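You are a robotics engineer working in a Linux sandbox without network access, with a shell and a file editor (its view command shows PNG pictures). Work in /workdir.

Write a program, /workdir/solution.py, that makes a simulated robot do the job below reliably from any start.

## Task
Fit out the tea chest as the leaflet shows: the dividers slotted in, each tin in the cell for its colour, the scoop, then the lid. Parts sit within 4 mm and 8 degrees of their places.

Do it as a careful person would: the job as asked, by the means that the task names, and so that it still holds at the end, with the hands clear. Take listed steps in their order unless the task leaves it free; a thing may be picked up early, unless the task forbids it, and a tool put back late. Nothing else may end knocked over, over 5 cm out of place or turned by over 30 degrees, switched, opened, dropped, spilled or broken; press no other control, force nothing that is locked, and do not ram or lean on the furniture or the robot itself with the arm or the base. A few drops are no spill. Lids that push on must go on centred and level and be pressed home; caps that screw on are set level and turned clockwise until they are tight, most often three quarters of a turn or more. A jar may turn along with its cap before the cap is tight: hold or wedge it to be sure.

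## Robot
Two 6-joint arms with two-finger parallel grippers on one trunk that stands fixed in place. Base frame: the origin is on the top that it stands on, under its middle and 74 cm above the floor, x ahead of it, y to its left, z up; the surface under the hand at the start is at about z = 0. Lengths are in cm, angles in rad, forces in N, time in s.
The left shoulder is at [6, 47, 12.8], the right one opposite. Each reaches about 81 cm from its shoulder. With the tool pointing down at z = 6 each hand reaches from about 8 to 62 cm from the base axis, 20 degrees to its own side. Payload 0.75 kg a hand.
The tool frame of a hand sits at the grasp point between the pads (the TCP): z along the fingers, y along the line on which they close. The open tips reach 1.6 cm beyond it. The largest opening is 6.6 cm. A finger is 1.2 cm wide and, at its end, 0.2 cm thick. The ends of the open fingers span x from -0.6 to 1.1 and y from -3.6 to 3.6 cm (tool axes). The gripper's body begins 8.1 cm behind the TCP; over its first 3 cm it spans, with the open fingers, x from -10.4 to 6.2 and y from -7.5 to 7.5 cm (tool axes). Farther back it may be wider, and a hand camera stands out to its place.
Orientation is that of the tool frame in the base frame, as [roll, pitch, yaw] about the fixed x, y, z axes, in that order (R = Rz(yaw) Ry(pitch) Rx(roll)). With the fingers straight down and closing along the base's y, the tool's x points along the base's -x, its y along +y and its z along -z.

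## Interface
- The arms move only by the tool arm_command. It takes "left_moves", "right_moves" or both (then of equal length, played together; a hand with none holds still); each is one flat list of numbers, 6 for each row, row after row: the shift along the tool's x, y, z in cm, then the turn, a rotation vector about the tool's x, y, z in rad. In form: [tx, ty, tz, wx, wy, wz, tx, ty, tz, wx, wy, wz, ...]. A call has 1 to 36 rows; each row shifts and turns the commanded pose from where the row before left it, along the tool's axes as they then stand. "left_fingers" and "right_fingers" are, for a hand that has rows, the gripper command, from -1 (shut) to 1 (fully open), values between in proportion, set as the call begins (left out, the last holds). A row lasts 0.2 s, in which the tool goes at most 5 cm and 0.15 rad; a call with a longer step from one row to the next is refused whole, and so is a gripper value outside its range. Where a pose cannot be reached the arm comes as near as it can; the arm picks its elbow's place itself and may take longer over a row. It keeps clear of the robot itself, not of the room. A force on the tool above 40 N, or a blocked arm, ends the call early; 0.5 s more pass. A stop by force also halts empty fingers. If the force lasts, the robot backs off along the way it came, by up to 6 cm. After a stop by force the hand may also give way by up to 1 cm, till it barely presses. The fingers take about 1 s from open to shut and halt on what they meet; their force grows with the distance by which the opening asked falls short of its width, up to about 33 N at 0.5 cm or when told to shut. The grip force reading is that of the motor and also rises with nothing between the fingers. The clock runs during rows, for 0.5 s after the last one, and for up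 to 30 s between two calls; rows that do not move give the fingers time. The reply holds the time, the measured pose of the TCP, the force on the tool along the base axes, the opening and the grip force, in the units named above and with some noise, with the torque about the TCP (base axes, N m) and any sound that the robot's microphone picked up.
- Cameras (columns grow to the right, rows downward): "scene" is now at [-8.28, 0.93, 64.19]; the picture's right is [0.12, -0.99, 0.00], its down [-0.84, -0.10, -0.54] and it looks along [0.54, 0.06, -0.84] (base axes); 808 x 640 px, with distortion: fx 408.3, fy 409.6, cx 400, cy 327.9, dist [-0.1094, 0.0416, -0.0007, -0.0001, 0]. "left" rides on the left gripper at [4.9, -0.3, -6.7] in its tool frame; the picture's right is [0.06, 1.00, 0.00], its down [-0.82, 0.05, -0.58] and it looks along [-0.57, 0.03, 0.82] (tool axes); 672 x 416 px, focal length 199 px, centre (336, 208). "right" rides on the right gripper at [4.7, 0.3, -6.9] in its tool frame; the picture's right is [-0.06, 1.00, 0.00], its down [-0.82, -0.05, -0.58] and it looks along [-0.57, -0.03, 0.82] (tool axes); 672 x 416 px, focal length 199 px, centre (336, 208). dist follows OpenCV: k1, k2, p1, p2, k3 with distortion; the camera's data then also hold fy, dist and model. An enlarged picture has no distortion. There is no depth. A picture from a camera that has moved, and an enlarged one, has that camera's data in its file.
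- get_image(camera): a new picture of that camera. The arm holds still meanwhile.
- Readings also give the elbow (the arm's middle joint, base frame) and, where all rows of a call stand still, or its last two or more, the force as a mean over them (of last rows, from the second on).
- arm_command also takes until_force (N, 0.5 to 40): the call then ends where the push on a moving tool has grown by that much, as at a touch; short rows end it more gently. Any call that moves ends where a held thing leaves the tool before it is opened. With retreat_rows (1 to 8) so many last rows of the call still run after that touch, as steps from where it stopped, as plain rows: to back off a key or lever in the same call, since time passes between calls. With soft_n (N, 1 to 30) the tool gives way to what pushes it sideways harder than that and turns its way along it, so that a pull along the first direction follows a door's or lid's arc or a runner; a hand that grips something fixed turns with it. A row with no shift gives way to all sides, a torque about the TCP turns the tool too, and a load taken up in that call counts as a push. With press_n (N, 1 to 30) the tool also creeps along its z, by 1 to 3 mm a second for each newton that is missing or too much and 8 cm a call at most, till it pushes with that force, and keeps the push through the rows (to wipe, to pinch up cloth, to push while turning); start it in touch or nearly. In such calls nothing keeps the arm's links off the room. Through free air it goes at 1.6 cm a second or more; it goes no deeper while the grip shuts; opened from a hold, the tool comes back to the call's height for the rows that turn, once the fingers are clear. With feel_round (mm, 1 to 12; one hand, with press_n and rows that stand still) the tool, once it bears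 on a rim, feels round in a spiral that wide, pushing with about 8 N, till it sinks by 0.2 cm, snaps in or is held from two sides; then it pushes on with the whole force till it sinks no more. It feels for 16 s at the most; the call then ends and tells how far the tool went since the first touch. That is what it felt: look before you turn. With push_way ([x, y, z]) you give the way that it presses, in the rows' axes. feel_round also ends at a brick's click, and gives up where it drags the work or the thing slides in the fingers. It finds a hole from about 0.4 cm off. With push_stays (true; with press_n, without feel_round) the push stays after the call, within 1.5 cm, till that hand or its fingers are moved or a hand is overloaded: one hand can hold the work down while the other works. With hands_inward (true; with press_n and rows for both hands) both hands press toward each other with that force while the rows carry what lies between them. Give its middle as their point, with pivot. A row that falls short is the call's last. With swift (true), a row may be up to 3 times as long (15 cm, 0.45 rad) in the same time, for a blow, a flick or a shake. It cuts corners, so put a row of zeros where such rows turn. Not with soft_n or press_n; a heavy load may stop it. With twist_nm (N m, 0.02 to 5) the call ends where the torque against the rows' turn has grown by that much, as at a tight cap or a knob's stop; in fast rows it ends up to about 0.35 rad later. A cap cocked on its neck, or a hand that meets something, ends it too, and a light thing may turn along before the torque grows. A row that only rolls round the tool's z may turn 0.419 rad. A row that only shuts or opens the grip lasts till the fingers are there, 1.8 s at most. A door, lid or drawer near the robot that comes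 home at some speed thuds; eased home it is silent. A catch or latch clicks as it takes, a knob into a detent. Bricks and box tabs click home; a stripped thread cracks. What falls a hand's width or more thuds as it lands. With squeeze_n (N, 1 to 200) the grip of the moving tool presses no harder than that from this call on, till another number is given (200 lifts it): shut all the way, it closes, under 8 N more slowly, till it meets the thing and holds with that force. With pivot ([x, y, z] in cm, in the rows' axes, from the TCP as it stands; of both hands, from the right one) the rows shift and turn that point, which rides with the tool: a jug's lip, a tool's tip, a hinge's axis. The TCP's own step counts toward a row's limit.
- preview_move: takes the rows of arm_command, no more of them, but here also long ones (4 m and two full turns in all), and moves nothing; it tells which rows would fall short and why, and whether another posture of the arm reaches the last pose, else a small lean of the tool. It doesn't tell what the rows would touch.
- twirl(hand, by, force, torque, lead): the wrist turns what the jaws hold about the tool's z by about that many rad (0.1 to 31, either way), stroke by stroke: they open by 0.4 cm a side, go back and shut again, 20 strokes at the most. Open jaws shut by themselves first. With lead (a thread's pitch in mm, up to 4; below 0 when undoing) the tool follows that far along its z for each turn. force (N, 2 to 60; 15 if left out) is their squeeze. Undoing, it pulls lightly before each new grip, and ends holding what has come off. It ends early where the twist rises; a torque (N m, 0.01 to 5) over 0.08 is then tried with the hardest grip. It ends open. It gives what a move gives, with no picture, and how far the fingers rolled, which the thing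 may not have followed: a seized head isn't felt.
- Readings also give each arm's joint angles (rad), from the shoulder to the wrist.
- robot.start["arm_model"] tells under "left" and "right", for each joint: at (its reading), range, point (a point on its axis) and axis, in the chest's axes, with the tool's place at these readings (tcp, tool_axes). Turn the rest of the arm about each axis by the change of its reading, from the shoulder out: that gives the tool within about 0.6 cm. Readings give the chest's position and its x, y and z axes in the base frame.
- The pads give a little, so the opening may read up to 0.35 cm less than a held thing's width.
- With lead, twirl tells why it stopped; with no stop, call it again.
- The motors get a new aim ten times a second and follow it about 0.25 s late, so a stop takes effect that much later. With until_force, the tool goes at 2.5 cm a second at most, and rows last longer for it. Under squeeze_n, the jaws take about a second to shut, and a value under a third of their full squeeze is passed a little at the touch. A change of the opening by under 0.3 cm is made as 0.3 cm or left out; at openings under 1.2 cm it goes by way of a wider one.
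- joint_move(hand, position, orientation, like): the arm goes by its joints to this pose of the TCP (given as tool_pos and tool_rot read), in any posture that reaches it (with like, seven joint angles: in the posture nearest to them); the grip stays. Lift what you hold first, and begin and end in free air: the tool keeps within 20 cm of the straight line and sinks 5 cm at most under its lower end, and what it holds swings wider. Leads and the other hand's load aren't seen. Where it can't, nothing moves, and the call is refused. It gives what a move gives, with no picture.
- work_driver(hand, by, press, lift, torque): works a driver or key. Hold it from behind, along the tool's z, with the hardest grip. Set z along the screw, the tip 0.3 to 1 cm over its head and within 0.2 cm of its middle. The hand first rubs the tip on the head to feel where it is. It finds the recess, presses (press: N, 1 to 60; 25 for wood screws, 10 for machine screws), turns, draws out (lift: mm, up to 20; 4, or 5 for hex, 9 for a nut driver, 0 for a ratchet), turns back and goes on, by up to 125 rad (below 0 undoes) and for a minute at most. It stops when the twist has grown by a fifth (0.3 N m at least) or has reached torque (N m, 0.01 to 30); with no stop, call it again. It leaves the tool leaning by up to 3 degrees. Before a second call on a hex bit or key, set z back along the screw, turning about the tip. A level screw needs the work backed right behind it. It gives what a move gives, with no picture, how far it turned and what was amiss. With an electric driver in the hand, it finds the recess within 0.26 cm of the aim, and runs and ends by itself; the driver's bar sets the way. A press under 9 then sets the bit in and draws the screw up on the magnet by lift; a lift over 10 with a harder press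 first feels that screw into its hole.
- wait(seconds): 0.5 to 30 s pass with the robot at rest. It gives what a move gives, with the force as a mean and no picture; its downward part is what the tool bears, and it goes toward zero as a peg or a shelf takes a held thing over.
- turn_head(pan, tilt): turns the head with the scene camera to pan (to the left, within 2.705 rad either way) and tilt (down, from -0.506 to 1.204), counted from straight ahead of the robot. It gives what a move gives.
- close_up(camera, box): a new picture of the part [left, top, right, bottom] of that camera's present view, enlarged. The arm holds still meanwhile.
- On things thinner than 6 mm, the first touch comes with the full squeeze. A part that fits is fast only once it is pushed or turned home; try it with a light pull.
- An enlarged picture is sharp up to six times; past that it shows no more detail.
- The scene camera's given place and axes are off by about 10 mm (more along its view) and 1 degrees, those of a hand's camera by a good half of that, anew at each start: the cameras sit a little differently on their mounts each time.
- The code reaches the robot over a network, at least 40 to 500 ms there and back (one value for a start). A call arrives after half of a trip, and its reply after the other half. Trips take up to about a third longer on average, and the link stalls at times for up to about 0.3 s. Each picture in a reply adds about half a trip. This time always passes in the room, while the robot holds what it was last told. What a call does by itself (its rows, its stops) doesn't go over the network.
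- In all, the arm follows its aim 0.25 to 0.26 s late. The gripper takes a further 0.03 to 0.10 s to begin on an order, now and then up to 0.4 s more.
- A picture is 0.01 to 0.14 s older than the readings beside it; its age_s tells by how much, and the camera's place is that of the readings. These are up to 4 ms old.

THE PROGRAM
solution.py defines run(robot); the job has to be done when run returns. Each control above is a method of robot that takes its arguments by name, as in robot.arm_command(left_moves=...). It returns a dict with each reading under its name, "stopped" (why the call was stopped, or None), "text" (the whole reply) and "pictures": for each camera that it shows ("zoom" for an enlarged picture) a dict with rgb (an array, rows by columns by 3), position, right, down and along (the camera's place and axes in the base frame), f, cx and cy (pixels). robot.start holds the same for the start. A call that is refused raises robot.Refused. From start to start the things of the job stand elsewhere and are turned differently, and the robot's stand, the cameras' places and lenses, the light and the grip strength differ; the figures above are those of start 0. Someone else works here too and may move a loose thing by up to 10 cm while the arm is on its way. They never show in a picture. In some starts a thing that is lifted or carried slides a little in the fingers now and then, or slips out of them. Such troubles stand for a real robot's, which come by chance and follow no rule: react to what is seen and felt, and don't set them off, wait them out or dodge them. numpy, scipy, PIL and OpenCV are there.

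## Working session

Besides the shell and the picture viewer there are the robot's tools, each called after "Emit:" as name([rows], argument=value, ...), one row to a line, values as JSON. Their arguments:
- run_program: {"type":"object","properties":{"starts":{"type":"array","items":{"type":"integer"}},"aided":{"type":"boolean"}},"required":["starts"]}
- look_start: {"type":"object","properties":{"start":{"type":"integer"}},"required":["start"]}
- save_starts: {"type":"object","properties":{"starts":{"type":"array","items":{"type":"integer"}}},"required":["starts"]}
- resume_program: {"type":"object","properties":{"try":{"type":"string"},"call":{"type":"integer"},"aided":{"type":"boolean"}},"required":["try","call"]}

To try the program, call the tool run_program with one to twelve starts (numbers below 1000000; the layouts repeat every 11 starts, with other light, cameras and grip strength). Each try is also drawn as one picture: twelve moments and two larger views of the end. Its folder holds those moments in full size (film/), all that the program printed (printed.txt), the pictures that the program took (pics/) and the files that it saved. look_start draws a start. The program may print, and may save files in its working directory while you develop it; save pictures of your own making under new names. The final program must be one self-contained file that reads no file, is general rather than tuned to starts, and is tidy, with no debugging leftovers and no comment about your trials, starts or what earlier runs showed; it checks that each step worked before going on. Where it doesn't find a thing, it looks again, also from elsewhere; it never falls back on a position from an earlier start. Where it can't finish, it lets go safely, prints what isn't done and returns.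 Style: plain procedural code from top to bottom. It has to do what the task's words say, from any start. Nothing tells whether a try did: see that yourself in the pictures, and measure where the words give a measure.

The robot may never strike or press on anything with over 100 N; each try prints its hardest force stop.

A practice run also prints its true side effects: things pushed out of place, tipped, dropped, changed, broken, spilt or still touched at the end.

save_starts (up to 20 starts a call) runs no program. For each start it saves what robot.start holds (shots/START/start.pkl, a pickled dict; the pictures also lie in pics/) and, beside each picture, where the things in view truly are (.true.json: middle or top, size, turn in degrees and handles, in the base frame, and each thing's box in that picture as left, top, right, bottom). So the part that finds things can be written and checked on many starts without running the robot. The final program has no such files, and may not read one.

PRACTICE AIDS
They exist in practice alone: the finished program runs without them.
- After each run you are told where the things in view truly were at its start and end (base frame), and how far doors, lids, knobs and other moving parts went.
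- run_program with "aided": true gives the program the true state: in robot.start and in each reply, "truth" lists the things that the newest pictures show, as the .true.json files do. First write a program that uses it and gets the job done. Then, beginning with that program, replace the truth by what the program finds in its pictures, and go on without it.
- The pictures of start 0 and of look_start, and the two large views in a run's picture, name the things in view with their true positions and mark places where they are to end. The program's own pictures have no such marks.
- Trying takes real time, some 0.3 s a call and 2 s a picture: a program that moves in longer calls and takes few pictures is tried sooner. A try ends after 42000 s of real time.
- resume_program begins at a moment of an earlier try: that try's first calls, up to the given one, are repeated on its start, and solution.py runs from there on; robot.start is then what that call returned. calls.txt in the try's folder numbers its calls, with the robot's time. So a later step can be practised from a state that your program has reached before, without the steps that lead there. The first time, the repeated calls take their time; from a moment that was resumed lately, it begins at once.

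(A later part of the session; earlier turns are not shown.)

```bash
cd /workdir && sed -n 236,860p solution.py
```

```text
# ---------------------------------------------------------------- pictures and edge fitting

CORNERS = grid(*[(0, 1)] * 3)


def new_picture(shot):
    """blind marks what the robot itself hides, glare what is too bright to show anything."""
    axes = Rotation.from_matrix(np.array([shot["right"], shot["down"], shot["along"]]).T).as_matrix()
    logs = np.log(cv2.GaussianBlur(shot["rgb"].astype(np.float32), (0, 0), 0.7) + 10)
    tones = np.dstack([logs.mean(2), logs[..., 0] - logs[..., 1], logs[..., 2] - logs[..., 1]])
    glare = cv2.blur((shot["rgb"].min(2) > 245).astype(np.float32), (3, 3))
    return SimpleNamespace(pose=frame(axes, shot["position"]), focal=shot["f"], tones=tones, glare=glare,
                           centre=np.array([shot["cx"], shot["cy"]]) - 0.5, size=np.array(logs.shape[1::-1]),
                           blind=np.zeros(logs.shape[:2], np.uint8))


def project(picture, points):
    local = apply(inv(picture.pose), points)
    return local[..., :2] / np.maximum(local[..., 2:], 0.05) * picture.focal + picture.centre


def rays_of(picture, pixels):
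    return unit(np.c_[(pixels - picture.centre) / picture.focal, np.ones(len(pixels))] @ picture.pose[:3, :3].T)


def sample(image, pixels, outside=None):
    border = dict(borderMode=cv2.BORDER_REPLICATE) if outside is None else dict(borderValue=outside)
    return cv2.remap(image, np.clip(pixels, -9, 9000).astype(np.float32), None, cv2.INTER_LINEAR, **border)


def paint(picture, mask, points, margin):
    """Marks in mask the picture of the points' convex hull, widened by margin pixels."""
    depth = apply(inv(picture.pose), points)[:, 2] - 0.3
    cuts = [points[i] + (points[j] - points[i]) * depth[i] / (depth[i] - depth[j])
            for i in np.flatnonzero(depth > 0) for j in np.flatnonzero(depth <= 0)]
    if (depth > 0).any():
        pixels = project(picture, np.vstack([points[depth > 0], *cuts]))
        hull = cv2.convexHull(np.rint(pixels).astype(np.int32))
        cv2.fillConvexPoly(mask, hull, 1)
        cv2.polylines(mask, [hull], True, 1, 2 * int(margin) + 1)


def slabs(bounds, origin, ways):
    """Along each axis (rows), where each ray (columns) enters and leaves the bounds."""
    low, high = (bounds - origin)[..., None] / ways
    return np.minimum(low, high), np.maximum(low, high)


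def cast(parts, eye, rays):
    """For each ray: depth, surface normal and index of the part it meets first (-1: the table)."""
    depth = np.where(rays[:, 2] < -1e-6, -eye[2] / np.minimum(rays[:, 2], -1e-6), 1e3)
    normal, owner = np.tile([0.0, 0, 1], (len(rays), 1)), np.full(len(rays), -1)
    for index, part in enumerate(parts):
        origin, ways = apply(inv(part.pose), eye), part.pose[:3, :3].T @ rays.T
        ways[np.abs(ways) < 1e-9] = 1e-9
        near, far = slabs(part.bounds, origin, ways)
        passing = np.flatnonzero(near.max(0) < far.min(0))
        ways = np.ascontiguousarray(ways[:, passing])
        for shape, bounds in part.solids if len(passing) else ():
            near, far = slabs(bounds, origin, ways)
            if shape != "box":
                offset, radius = origin[:2] - bounds.mean(0)[:2], (bounds[1, 0] - bounds[0, 0]) / 2
                a, b = ways[0] ** 2 + ways[1] ** 2, offset @ ways[:2]
                square = b * b - a * (offset @ offset - radius ** 2)
                root = np.sqrt(np.maximum(square, 0))
                near[0], far[0] = np.where(square > 0, (-b - root) / a, 1e6), (root - b) / a
                near[1], far[1] = -1e6, 1e6
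            entry = near.max(0)
            hit = np.flatnonzero(entry < far.min(0))
            hit = hit[(entry[hit] > 0) & (entry[hit] < depth[passing[hit]])]
            if len(hit):
                face = near[:, hit].argmax(0)
                normals = -np.eye(3)[face] * np.sign(ways[:, hit].T)
                if shape != "box":
                    normals[face == 0, :2] = unit(offset + (ways[:2, hit] * entry[hit]).T)[face == 0]
                depth[passing[hit]], owner[passing[hit]] = entry[hit], index
                normal[passing[hit]] = normals @ part.pose[:3, :3].T * (-1 if shape == "hollow" else 1)
    return depth, normal, owner


def box_edges(bounds):
    """Start and span of each edge of a box."""
    corners = np.where(CORNERS, bounds[1], bounds[0])
    return [np.hstack([corners[CORNERS[:, axis] == 0], np.tile(span, (4, 1))])
            for axis, span in enumerate(np.diag(bounds[1] - bounds[0])) if span[axis] > 0.3]


def outline(part, eye, spacing):
    """Points and directions along all the part's edges, spacing rad apart as seen from eye."""
    eye = apply(inv(part.pose), eye)
    points, ways, lines = [], [], [np.zeros((0, 6))]
    for shape, bounds in part.solids:
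        if shape == "box":
            lines += box_edges(bounds)
            continue
        middle, (low, high), radius = bounds.mean(0), bounds[:, 2], (bounds[1, 0] - bounds[0, 0]) / 2
        count = max(8, int(2 * np.pi * radius / (spacing * norm(middle - eye))))
        angles = np.arange(count) * 2 * np.pi / count
        for z in (low, high):
            points.append([*middle[:2], z] + radius * np.c_[np.cos(angles), np.sin(angles), 0 * angles])
            ways.append(np.c_[-np.sin(angles), np.cos(angles), 0 * angles])
        away = (eye - middle)[:2]
        for side in (1, -1) if norm(away) > radius else ():
            angle = np.arctan2(away[1], away[0]) + side * np.arccos(radius / norm(away))
            foot = middle[:2] + radius * np.array([np.cos(angle), np.sin(angle)])
            lines.append([[*foot, low, 0, 0, high - low]])
    starts, spans = np.split(np.vstack(lines), 2, axis=1)
    counts = np.maximum(norm(spans) / (spacing * np.maximum(norm(starts + spans / 2 - eye), 5)), 1).astype(int)
    line = np.repeat(np.arange(len(counts)), counts)
    shares = (np.arange(len(line)) - (np.cumsum(counts) - counts)[line] + 0.5) / counts[line]
    points.append(starts[line] + spans[line] * shares[:, None])
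    ways.append(unit(spans)[line])
    return apply(part.pose, np.vstack(points)), np.vstack(ways) @ part.pose[:3, :3].T


def visible_edges(picture, moving, still):
    """Where the picture should show edges of the moving parts, and with what step in colour."""
    eye, parts = picture.pose[:3, 3], moving + still
    apparent = norm(np.ptp(moving[0].bounds, axis=0)) / norm(moving[0].pose[:3, 3] - eye)
    spacing = np.clip(apparent / 30, 2 / picture.focal, 6 / picture.focal)
    points, ways = map(np.vstack, zip(*[outline(part, eye, spacing) for part in moving]))
    pixels = project(picture, points)
    keep = (apply(inv(picture.pose), points)[:, 2] > 1.5) & ((pixels > 3) & (pixels < picture.size - 4)).all(1)
    keep[keep] = picture.blind[pixels[keep, 1].astype(int), pixels[keep, 0].astype(int)] == 0
    points, ways, pixels = points[keep], ways[keep], pixels[keep]
    along = unit(project(picture, points + 0.01 * ways) - pixels)
    across = np.c_[-along[:, 1], along[:, 0]]
    rays = rays_of(picture, np.vstack([pixels + step * across for step in (0.002, -0.002, 1.5, -1.5)]))
    depth, normal, owner = (np.stack(np.split(values, 4)) for values in cast(parts, eye, rays))
    keep = np.abs(depth[:2].min(0) - norm(points - eye)) < 0.06
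    keep &= ((normal[0] * normal[1]).sum(1) < 0.8) | (owner[0] != owner[1]) | (np.abs(depth[0] - depth[1]) > 1)
    keep &= ((owner[:2] == owner[2:]) & ((normal[:2] * normal[2:]).sum(2) > 0.5)).all(0)
    colours = np.array([COLOURS[part.colour] for part in parts] + [COLOURS["table"]])
    step = colours[owner[0]] - colours[owner[1]]
    step[:, 0] += 0.4 * (normal[0, :, 2] - normal[1, :, 2])
    return SimpleNamespace(picture=picture, points=points[keep], pixels=pixels[keep], along=along[keep],
                           across=across[keep], step=step[keep])


def responses(edges, reach):
    """How much the picture looks like each edge, up to reach pixels to either side of it."""
    pixels = edges.pixels[:, None] + edges.across[:, None] * np.arange(-reach - 1, reach + 2)[:, None]
    tones = sum(sample(edges.picture.tones, pixels + shift * edges.along[:, None]) for shift in (-2, 0, 2)) / 3
    slope, hue = tones[:, 2:] - tones[:, :-2], edges.step[:, None, 1:]
    colour = np.maximum((slope[..., 1:] * unit(hue)).sum(2), 0) / np.maximum(norm(hue), 0.2)
    light = np.abs(slope[..., 0]) * np.where(slope[..., 0] * edges.step[:, :1] < 0, 0.4, 1)
    strength = np.where(norm(hue) > 0.25, 2.5 * colour + 0.3 * light, 3 * light)
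    return strength / (strength + 0.35) * (sample(edges.picture.blind, pixels[:, 1:-1], 1) == 0)


def search_shifts(slopes, response, spread, start, rng):
    """Random search, coarse to fine, for the change of pose that lays most edges on responses."""
    chosen = rng.permutation(len(slopes))[:300]
    slopes, response = slopes[chosen], response[chosen].astype(np.float32)
    reach, size = response.shape[1] // 2, len(start)
    cloud = np.vstack([np.zeros(size), rng.normal(size=(1500, size)) * spread])
    for blur in np.geomspace(max(reach / 8, 1), 0.8, 6):
        soft = cv2.GaussianBlur(cv2.dilate(response, np.ones((1, 2 * int(blur / 2) + 1))), (0, 1), blur)
        soft -= soft.mean(1, keepdims=True)
        soft[:, [0, -1]] = 0
        shifts = np.clip(np.rint(cloud @ slopes.T).astype(int) + reach, 0, 2 * reach)
        score = soft[np.arange(len(soft)), shifts].mean(1) / (soft.max(1).mean() + 1e-6)
        best = cloud[np.argsort(0.004 * ((cloud + start) ** 2).sum(1) - score)[:40]]
        stiffness = slopes.T @ slopes / len(slopes) * size / (1.2 * blur) ** 2 + np.eye(size) * 4 / spread ** 2
        jitter = rng.normal(size=(800, size)) @ np.linalg.cholesky(np.linalg.inv(stiffness)).T
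        cloud = np.vstack([best, best[(rng.random(800) ** 2 * 40).astype(int)] + jitter])
    return best[0]


def refine_shifts(slopes, response, start):
    """Least squares to the nearest peaks; gives the change and which edges found a peak."""
    left, middle, right = response[:, :-2], response[:, 1:-1], response[:, 2:]
    peaks = middle * ((middle >= left) & (middle > right) & (middle > 0.2))
    places = np.arange(middle.shape[1]) - middle.shape[1] // 2
    places = places + 0.5 * (left - right) / np.minimum(left - 2 * middle + right, -1e-6)
    change, rows = np.zeros(len(start)), np.arange(len(slopes))
    for width in (2.2, 1.5, 1.1, 1.1):
        misses = places - (slopes @ change)[:, None]
        weights = peaks * np.exp(-0.5 * (misses / width) ** 2)
        nearest = weights.argmax(1)
        weight, miss = weights[rows, nearest], misses[rows, nearest]
        stiffness = slopes.T @ (slopes * weight[:, None]) / 4 + np.eye(len(start))
        change += np.linalg.solve(stiffness, slopes.T @ (weight * miss) / 4 - start - change)
    return change, (weight > 0.15) & (np.abs(miss) < 1.2)


def fit(pictures, moving, still, about, doubt, spreads=(1, 0.3, 0.1)):
    """Moves some parts together till their edges match the pictures.

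    doubt holds the likely shifts and turns in the axes of the pose about. Gives the motion (base
    frame) and the share of the expected edges that were found; those lost in glare count less.
    """
    about = twist(change_of(about))  # exactly rigid, or rounding errors would grow from fit to fit
    basis = np.diag(doubt)[:, np.flatnonzero(doubt)]
    state, rng, found = np.zeros(basis.shape[1]), np.random.default_rng(0), []
    for spread in (*spreads, 0, 0, 0):
        motion = about @ twist(basis @ state) @ inv(about)
        moved = [posed(part, motion @ part.pose) for part in moving]
        views = [visible_edges(picture, moved, still) for picture in pictures]
        views = [edges for edges in views if len(edges.points)]
        if sum(len(edges.points) for edges in views) < 10:
            return np.eye(4), 0.0
        nudges = [about @ twist(basis @ (state + 1e-3 * one)) @ inv(motion @ about) for one in np.eye(len(state))]
        slopes = np.vstack([np.stack([((project(e.picture, apply(nudge, e.points)) - e.pixels) * e.across).sum(1)
                                      for nudge in nudges], 1) for e in views]) * 1e3
        reach = int(np.clip(2.5 * spread * np.median(norm(slopes)), 4, 70))
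        response = np.vstack([responses(edges, reach) for edges in views])
        if spread:
            state += search_shifts(slopes, response, spread, state, rng)
        else:
            change, found = refine_shifts(slopes, response, state)
            state += change
    glare = np.concatenate([sample(edges.picture.glare, edges.pixels[None])[0] for edges in views])
    return about @ twist(basis @ state) @ inv(about), found.sum() / (len(found) - 0.6 * glare[~found].sum())


def fit_fingers(pictures, gap, guess):
    """The camera's pose in the fingers' own frame, from their dark outline in a mean picture."""
    image = np.mean([picture.tones[..., 0] for picture in pictures], 0).astype(np.float32)
    view = SimpleNamespace(**vars(pictures[0]))
    lines = []
    for side in (1, -1):
        tip, low, high = (finger_points(gap, side, (height,)) for height in (0, 3, 4))
        lines += [(tip[1], low[1]), (tip[2], tip[0]), (high[2], tip[2])]
    shares = np.linspace(0.1, 0.9, 12)[:, None]
    signs = np.repeat([1, -1], 3 * len(shares))[:, None]
    ends = np.array([start + shares * (end - start) + 0.01 * k * (end - start) for k in (0, 1) for start, end in lines])
    doubt = np.array([0.8, 0.8, 0.8, 0.012, 0.012, 0.012])

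    def contrast(state, soft, width):
        view.pose = guess @ twist(state * doubt)
        pixels, ahead = project(view, ends).reshape(2, -1, 2)
        outward = signs * unit(ahead - pixels) @ [[0, -1], [1, 0]]
        light, dark = sample(soft, np.stack([pixels + width * outward, pixels - width * outward]))
        return np.minimum(light - dark, 1).mean() - 0.002 * state @ state

    rng = np.random.default_rng(0)
    cloud = rng.normal(size=(1500, 6))
    for width in (8, 6, 4, 3, 2, 1.5, 1, 1, 1, 1):
        soft = cv2.GaussianBlur(image, (0, 0), width * 0.8)
        best = cloud[np.argsort([-contrast(state, soft, width) for state in cloud])[:25]]
        cloud = np.vstack([best, rng.multivariate_normal(best[:8].mean(0), 1.5 * np.cov(best.T), 500)])
    return guess @ twist(best[0] * doubt), contrast(best[0], image, 2.5)


# ---------------------------------------------------------------- finding things on the table

CELL = 0.4
TABLE_X, TABLE_Y = np.arange(-6, 72, CELL), np.arange(-56, 70, CELL)


def from_above(picture, image, height, outside=0):
    """The image as a map of the level plane at this height."""
    pixels = project(picture, grid(TABLE_X, TABLE_Y, (height,)))
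    return sample(image, pixels.reshape(len(TABLE_X), len(TABLE_Y), 2), outside)


def table_tone(picture):
    seen = from_above(picture, 1 - picture.blind, 0) > 0
    return np.median(from_above(picture, picture.tones, 0)[seen], axis=0)


def likeness(tones, colour, latitude=1.0):
    """How well each pixel's tones, taken against the table's, suit a colour (0 to 1)."""
    light, hue = COLOURS[colour][0], np.array(COLOURS[colour][1:])
< truncated lines 268-314 >
...= np.unravel_index(best.argmax(), best.shape)
        if best[i, j] > 0.12:
            found.append(at(TABLE_X[i], TABLE_Y[j], 0, yaws[scores[:, i, j].argmax()]))
        cv2.circle(best, (int(j), int(i)), int(4 / CELL), -1, -1)
    return found


def coverage(picture, match, parts, others):
    """How much better the parts' pixels match than those around, how well they match, and the share in view."""
    corners = project(picture, np.vstack([corners_of(part, part.pose) for part in parts]))
    margin = 0.5 * picture.focal / norm(parts[0].pose[:3, 3] - picture.pose[:3, 3])
    pixels = grid(*np.linspace(corners.min(0) - margin, corners.max(0) + margin, 40).T)
    eye, rays = picture.pose[:3, 3], rays_of(picture, pixels)
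    inside, owner = cast(parts, eye, rays)[2] >= 0, cast(parts + others, eye, rays)[2]
    seen = (owner < len(parts)) & (sample(picture.blind, pixels[None], 1)[0] == 0)
    values = sample(match, pixels[None])[0]
    within, around = (values[seen & side].mean() if (seen & side).any() else 0.0 for side in (inside, ~inside))
    return within - around, within, (seen & inside).sum() / max(inside.sum(), 1)


def notch_contrast(picture, pose, end):
    """How strongly one end of the long divider shows a notch."""
    side = np.sign(apply(inv(pose), picture.pose[:3, 3])[1])
    points = grid(end * np.linspace(8.6, 10.5, 20), (0.2 * side,), (0.5, 0.8, 1.1))
    tones = sample(picture.tones, project(picture, apply(pose, points)).reshape(20, 3, 2)).mean(1)
    return np.sort(norm(tones - np.median(tones, axis=0)))[-3]


# ---------------------------------------------------------------- the arms

JOINTS = [0, 1, 3, 4, 5, 6]
FRICTION = np.array([0.0045, 0.0045, 0.0093, 0.0035, 0.0028, 0.005])  # how far each joint trails its command
BACK_OFF = np.array([0.015, 0.02, 0.025, 0.02, 0.02, 0.025])  # enough to reverse each joint for certain
OPEN = 6.6
WALL_Y = -60.0  # the wall beside the right arm
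SAFE_LEVEL = 9.0  # above everything that stands on the table


def new_arm(robot, name):
    """offset, fix and eye come from calibration; drift is the last correction seen against the chest."""
    model, origin = robot.start["arm_model"][name], np.array(robot.start["chest position"])
    tool = frame(Rotation.from_matrix(np.array(model["tool_axes"]).T).as_matrix(), model["tcp"] + origin)
    arm = SimpleNamespace(robot=robot, name=name, tool=tool, home=np.array(model["at"])[JOINTS],
                          axes=unit(np.array(model["axis"])[JOINTS]), points=np.array(model["point"])[JOINTS] + origin,
                          limits=np.array(model["range"])[JOINTS].T, offset=np.zeros(6), fix=at(0.26, 0, -0.2),
                          drift=np.eye(4), bias=np.zeros(6), way=np.zeros(6), held=None, hold=None, grip=None,
                          width=0.0, sure=False, parked=False, post=None)
    note(arm, robot.start)
    arm.mount = inv(arm.read) @ new_picture(robot.start["pictures"][name]).pose
    arm.eye = inv(arm.fix) @ arm.mount
    return arm


def chain(arm, q):
    """The tool's pose, and each joint's axis and place, at these joint angles."""
    moved, axes, points = np.eye(4), [], []
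    for axis, point, angle in zip(arm.axes, arm.points, q - arm.home):
        axes.append(moved[:3, :3] @ axis)
        points.append(moved[:3, :3] @ point + moved[:3, 3])
        turn = rot(axis * angle)
        moved = moved @ frame(turn, point - turn @ point)
    return moved @ arm.tool, np.array(axes), np.array(points)


def solve(arm, pose, q=None):
    """Joint angles for a pose of the tool, from q or from an elbow-up posture; None if there are none."""
    wrist = apply(pose @ inv(arm.tool), arm.points[4]) - arm.points[1]
    if norm(wrist) > norm(arm.points[2] - arm.points[1]) + norm(arm.points[4] - arm.points[2]):
        return None
    if q is None:
        q = np.array([arm.axes[0, 2] * np.arctan2(wrist[1], wrist[0]), 0.1, 1.4, 0, 1.6, 0])
        now, axes, _ = chain(arm, q)
        between = now[:3, :3].T @ pose[:3, :3]
        q[5] = axes[5] @ now[:3, 2] * np.arctan2(between[1, 0] - between[0, 1], between[0, 0] + between[1, 1])
    for _ in range(40):
        now, axes, points = chain(arm, q)
        error = np.r_[pose[:3, 3] - now[:3, 3], 20 * turn_of(pose[:3, :3] @ now[:3, :3].T)]
        if norm(error) < 2e-3:
            return q
        slopes = np.hstack([np.cross(axes, now[:3, 3] - points), 20 * axes])
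        step = np.linalg.solve(slopes @ slopes.T + 0.01 * np.eye(6), slopes @ error)
        q = q + step * min(1, 0.4 / np.abs(step).max())
    return None


def hand_pose(arm, q=None):
    """Where the fingers truly are at these readings."""
    return arm.drift @ chain(arm, (arm.q if q is None else q) + arm.offset)[0] @ arm.fix


def joints_for(arm, pose, near=None, bend=0.2):
    """The readings that put the fingers at a pose with the elbow bent at least so far, or None."""
    q = solve(arm, inv(arm.drift) @ pose @ inv(arm.fix), near)
    if q is None:
        return None
    q = q - arm.offset
    within = (q > arm.limits[0] + 0.06).all() and (q < arm.limits[1] - 0.06).all()
    return q if within and q[2] > bend and q[4] > 0.3 else None


def need_joints(arm, pose, near=None):
    q = joints_for(arm, pose, near)
    if q is None:
        raise Trouble("the %s hand cannot reach %s" % (arm.name, pose[:3, 3].round(1)))
    return q


def note(arm, reply, command=None):
    """Takes in a reply's readings. A stop leaves the command at the measured pose."""
    turn = Rotation.from_euler("xyz", reply[arm.name + "_tool_rot"]).as_matrix()
    arm.read, arm.gap = frame(turn, reply[arm.name + "_tool_pos"]), reply[arm.name + "_finger_gap"]
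    q = solve(arm, arm.read, np.array(reply[arm.name + "_joint angles"])[JOINTS])
    arm.q = np.array(reply[arm.name + "_joint angles"])[JOINTS] if q is None else q
    arm.command = command
    if command is None or reply["stopped"]:
        arm.command, arm.aim, arm.way = arm.read, arm.q, np.zeros(6)


def send(arm, poses, opening=None, **limits):
    """Commands the tool through these poses, one row each unless a step is too long."""
    steps, last = [], arm.command
    for pose in poses:
        change = change_of(inv(last) @ pose)
        count = int(max(norm(change[:3]) / 4.5, norm(change[3:]) / 0.14)) + 1
        steps += [last @ twist(change * (i + 1) / count) for i in range(count)]
        last = pose
    for first in range(0, len(steps), 36):
        part = steps[first:first + 36]
        rows = np.ravel([change_of(inv(a) @ b) for a, b in zip([arm.command] + part, part)])
        order = {arm.name + "_moves": rows.round(7).tolist()}
        if opening is not None and first == 0:
            order[arm.name + "_fingers"] = float(np.clip(2 * opening / OPEN - 1, -1, 1))
        reply = arm.robot.arm_command(**order, **limits)
        note(arm, reply, part[-1])
        if reply["stopped"]:
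            raise Trouble(reply["stopped"])


def set_fingers(arm, opening):
    send(arm, [arm.command], opening)


def lead(arm, q):
    """The command that brings the joints to q: beyond it by their sag, and by friction the way they turn."""
    arm.way = np.clip(arm.way + (q - arm.aim) / 0.0015, -1, 1)
    arm.aim, arm.parked = q, False
    lever = norm((apply(chain(arm, q)[0], [0, 0, -12]) - arm.points[1])[:2])
    shoulder = 0.0005 * (lever - 8.5) * np.eye(6)[1]
    return q + arm.bias - shoulder - 0.0097 * np.eye(6)[2] + (FRICTION + 0.47 * shoulder) * arm.way


def follow(arm, path, opening=None, **limits):
    """Runs through joint angles, a row each."""
    send(arm, [chain(arm, lead(arm, q))[0] for q in [*path, path[-1]]], opening, **limits)


def glide(arm, q):
    """Goes a short way through free air by the joints, which ends more exactly than rows do."""
    command = lead(arm, q)
    pose = chain(arm, command)[0]
    angles = Rotation.from_matrix(pose[:3, :3]).as_euler("xyz")
    try:
        reply = arm.robot.joint_move(hand=arm.name, position=pose[:3, 3].tolist(), orientation=angles.tolist(),
                                     like=np.insert(command, 2, 0).tolist())
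    except arm.robot.Refused:
        follow(arm, eased(arm, arm.q, q))
        return
    note(arm, reply, pose)
    if reply["stopped"]:
        raise Trouble(reply["stopped"])


def eased(arm, start, end):
    poses = [chain(arm, q)[0] for q in np.linspace(start, end, 5)]
    changes = np.array([change_of(inv(a) @ b) for a, b in zip(poses, poses[1:])])
    count = int(max(norm(changes[:, :3]).sum() / 2.6, norm(changes[:, 3:]).sum() / 0.09)) + 2
    return [start + (end - start) * (1 - np.cos(np.pi * (i + 1) / count)) / 2 for i in range(count)]


def slide(arm, goal, step=0.5, **limits):
    """Moves the fingers along a straight line."""
    start, path = hand_pose(arm, arm.aim), [arm.aim]
    change = change_of(inv(start) @ goal)
    count = int(max(norm(change[:3]) / step, norm(change[3:]) / 0.05)) + 1
    for i in range(count):
        path.append(need_joints(arm, start @ twist(change * (i + 1) / count), path[-1]))
    follow(arm, path[1:], **limits)


def lift(arm, height, step=0.4):
    """Goes straight up, or down, from where the hand was last sent."""
    slide(arm, at(z=height) @ hand_pose(arm, arm.aim), step)


def settle(arm, goal, run=0.0):
    """Comes down on a pose with every joint turning one known way, and learns by how much it missed.

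    The last run cm of the way are straight down.
    """
    q = need_joints(arm, goal, arm.q)
    above = need_joints(arm, at(z=run) @ goal, q)
    rise = 4 * (above - need_joints(arm, at(z=run - 0.5) @ goal, q))
    rise /= max(1, np.abs(rise).max() / 0.08)
    if hand_pose(arm)[2, 3] < goal[2, 3] + run - 0.5:
        glide(arm, need_joints(arm, at(z=goal[2, 3] + run - hand_pose(arm)[2, 3]) @ hand_pose(arm), q))
    glide(arm, above + np.where(rise < -0.004, -1, 1) * np.maximum(np.abs(rise), BACK_OFF))
    for stop in (above, q) if run else (q,):
        glide(arm, stop)
    miss = norm((hand_pose(arm) - goal)[:3, 3])
    if miss < 0.7:
        arm.bias = arm.bias + (0.85 if miss > 0.15 else 0.5) * (q - arm.q)


def arm_hulls(arm):
    """Convex pieces that together cover the arm (base frame)."""
    hand, points = hand_pose(arm), chain(arm, arm.q + arm.offset)[2]
    cube = grid(*[(-1, 1)] * 3)
    ball = np.vstack([cube * 0.68, np.eye(3), -np.eye(3)])
    links = [np.vstack([points[1] + 6 * ball, points[2] + 9 * ball]),
             np.vstack([points[2] + 6 * ball, points[4] + 4.5 * ball]),
             np.vstack([points[4] + 5.5 * ball, apply(hand, [0, 0, -12]) + 4.5 * ball]),
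             np.vstack([points[1] * [1, 1, 0] + 12 * ball * [1, 1, 0.1], points[1] + 6 * ball])]
    return [apply(hand, piece) for piece in hand_shapes(arm.gap)] + links


def hand_points(gap):
    """Points on the fingers, and on the rest of the hand (tool frame)."""
    heights = (-0.1, 0.6, 1.3, 1.8, 2.4, 3.3, 4.4, 5.5, 6.3)
    fingers = np.vstack([finger_points(gap, side, heights) for side in (1, -1)])
    fingers[:, 0] += 0.3 * np.sign(fingers[:, 0]) * (fingers[:, 2] < 0.5)
    fingers = np.vstack([fingers, np.unique(fingers * [0, 1, 1], axis=0)])
    body = np.vstack([grid((-2.4, 2.4), (-gap / 2 - 3, gap / 2 + 3), (-5.5,)), grid((3.3, 6.3), (-1.5, 1.5), (-5.5,)),
                      grid((-3.5, 3.5), (-7.5, -3, 3, 7.5), (-8.1, -12)),
                      grid((-10.4, -7), (-3.5, 3.5), (-8.1, -13, -18))])
    return fingers, body


def room_around(world, points, ignore=()):
    """The least distance from the points to the table, the wall and everything that stands there."""
    least = min(points[:, 2].min(), points[:, 1].min() - WALL_Y)
    for part in world.fixtures + world.parts:
        if part.pose is not None and not any(part is other for other in ignore):
            local = apply(inv(part.pose), points)
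            near = norm(local - np.clip(local, *part.bounds)) <= max(least, 0)
            if near.any():
                least = min(least, distance(part, points[near]).min())
    return least


def room_for(world, arm, q, gap, ignore=()):
    """The room that the fingers have, and the room that the rest of the arm has."""
    hand, (_, axes, points) = hand_pose(arm, q), chain(arm, q + arm.offset)
    corner = points[1] + rot(-0.2 * axes[1]) @ (points[2] - points[1])
    fingers, body = (room_around(world, apply(hand, some), ignore) for some in hand_points(gap))
    forearm = room_around(world, np.linspace(points[2], points[4], 7), ignore) - 4.5
    return fingers, min(body, forearm, corner[1] - 6.5 - WALL_Y)


def carried_points(arm):
    """Points on the fingertips and on what they hold (tool frame)."""
    points = hand_points(arm.gap)[0][:4]
    if arm.held is not None:
        spread = [np.linspace(low, high, int((high - low) / 3) + 2) for low, high in arm.held.bounds.T]
        points = np.vstack([points, apply(arm.grip, grid(*spread))])
    return points


def raised(arm, q, level):
    """Joint angles above q at which all that the hand carries is over level; drawn in if need be."""
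    pose = hand_pose(arm, q)
    rise = max(level - apply(pose, carried_points(arm))[:, 2].min(), 0)
    inward = unit((arm.points[1] - pose[:3, 3]) * [1, 1, 0])
    for pull in (0, 0.5, 1, 2, 3, 5, 8):
        above = joints_for(arm, at(*inward[:2] * pull, rise) @ pose, q, 0.3)
        if above is not None:
            return above
    return q


def other_arm(world, arm):
    return world.arms[arm is world.arms[0]]


def travel(world, arm, goal, opening=None):
    """Goes up, across and down to a pose."""
    other = other_arm(world, arm)
    other_hand = posed(hand_part(other.gap), hand_pose(other))
    world = SimpleNamespace(parts=world.parts, fixtures=world.fixtures + [other_hand])
    arm.drift, arm.bias, arm.sure = np.eye(4), np.zeros(6), False
    end, carried, routes = need_joints(arm, goal), carried_points(arm), []
    for level, swing in [(SAFE_LEVEL + extra, swing) for swing in (0, 1) for extra in (0, 2, 5, 9)]:
        stops = [raised(arm, arm.q, level), raised(arm, end, level)]
        if swing:
            middle = np.mean(stops, 0)
            stops.insert(1, np.array([middle[0], 0.0, 1.55, 0, 1.6, middle[5]]))
        room = 9.0
        for q in np.vstack([np.linspace(a, b, 11)[1:-1] for a, b in zip(stops, stops[1:])]):
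            points = apply(hand_pose(arm, q), carried)
            room = min(room, *room_for(world, arm, q, OPEN, [arm.held]), room_around(world, points, [arm.held]),
                       points[:, 2].min() - SAFE_LEVEL + 2)
        routes.append((room, stops))
        if room > 1.2:
            break
    room, stops = max(routes, key=lambda route: route[0])
    if room < 0:
        raise Trouble("the %s hand has no free way to %s" % (arm.name, goal[:3, 3].round(1)))
    stops = [arm.q, *stops, end]
    legs = [eased(arm, a, b) for a, b in zip(stops, stops[1:]) if np.abs(b - a).max() > 2e-3]
    follow(arm, sum(legs, []) or [end], opening)


def park(world, arms):
```

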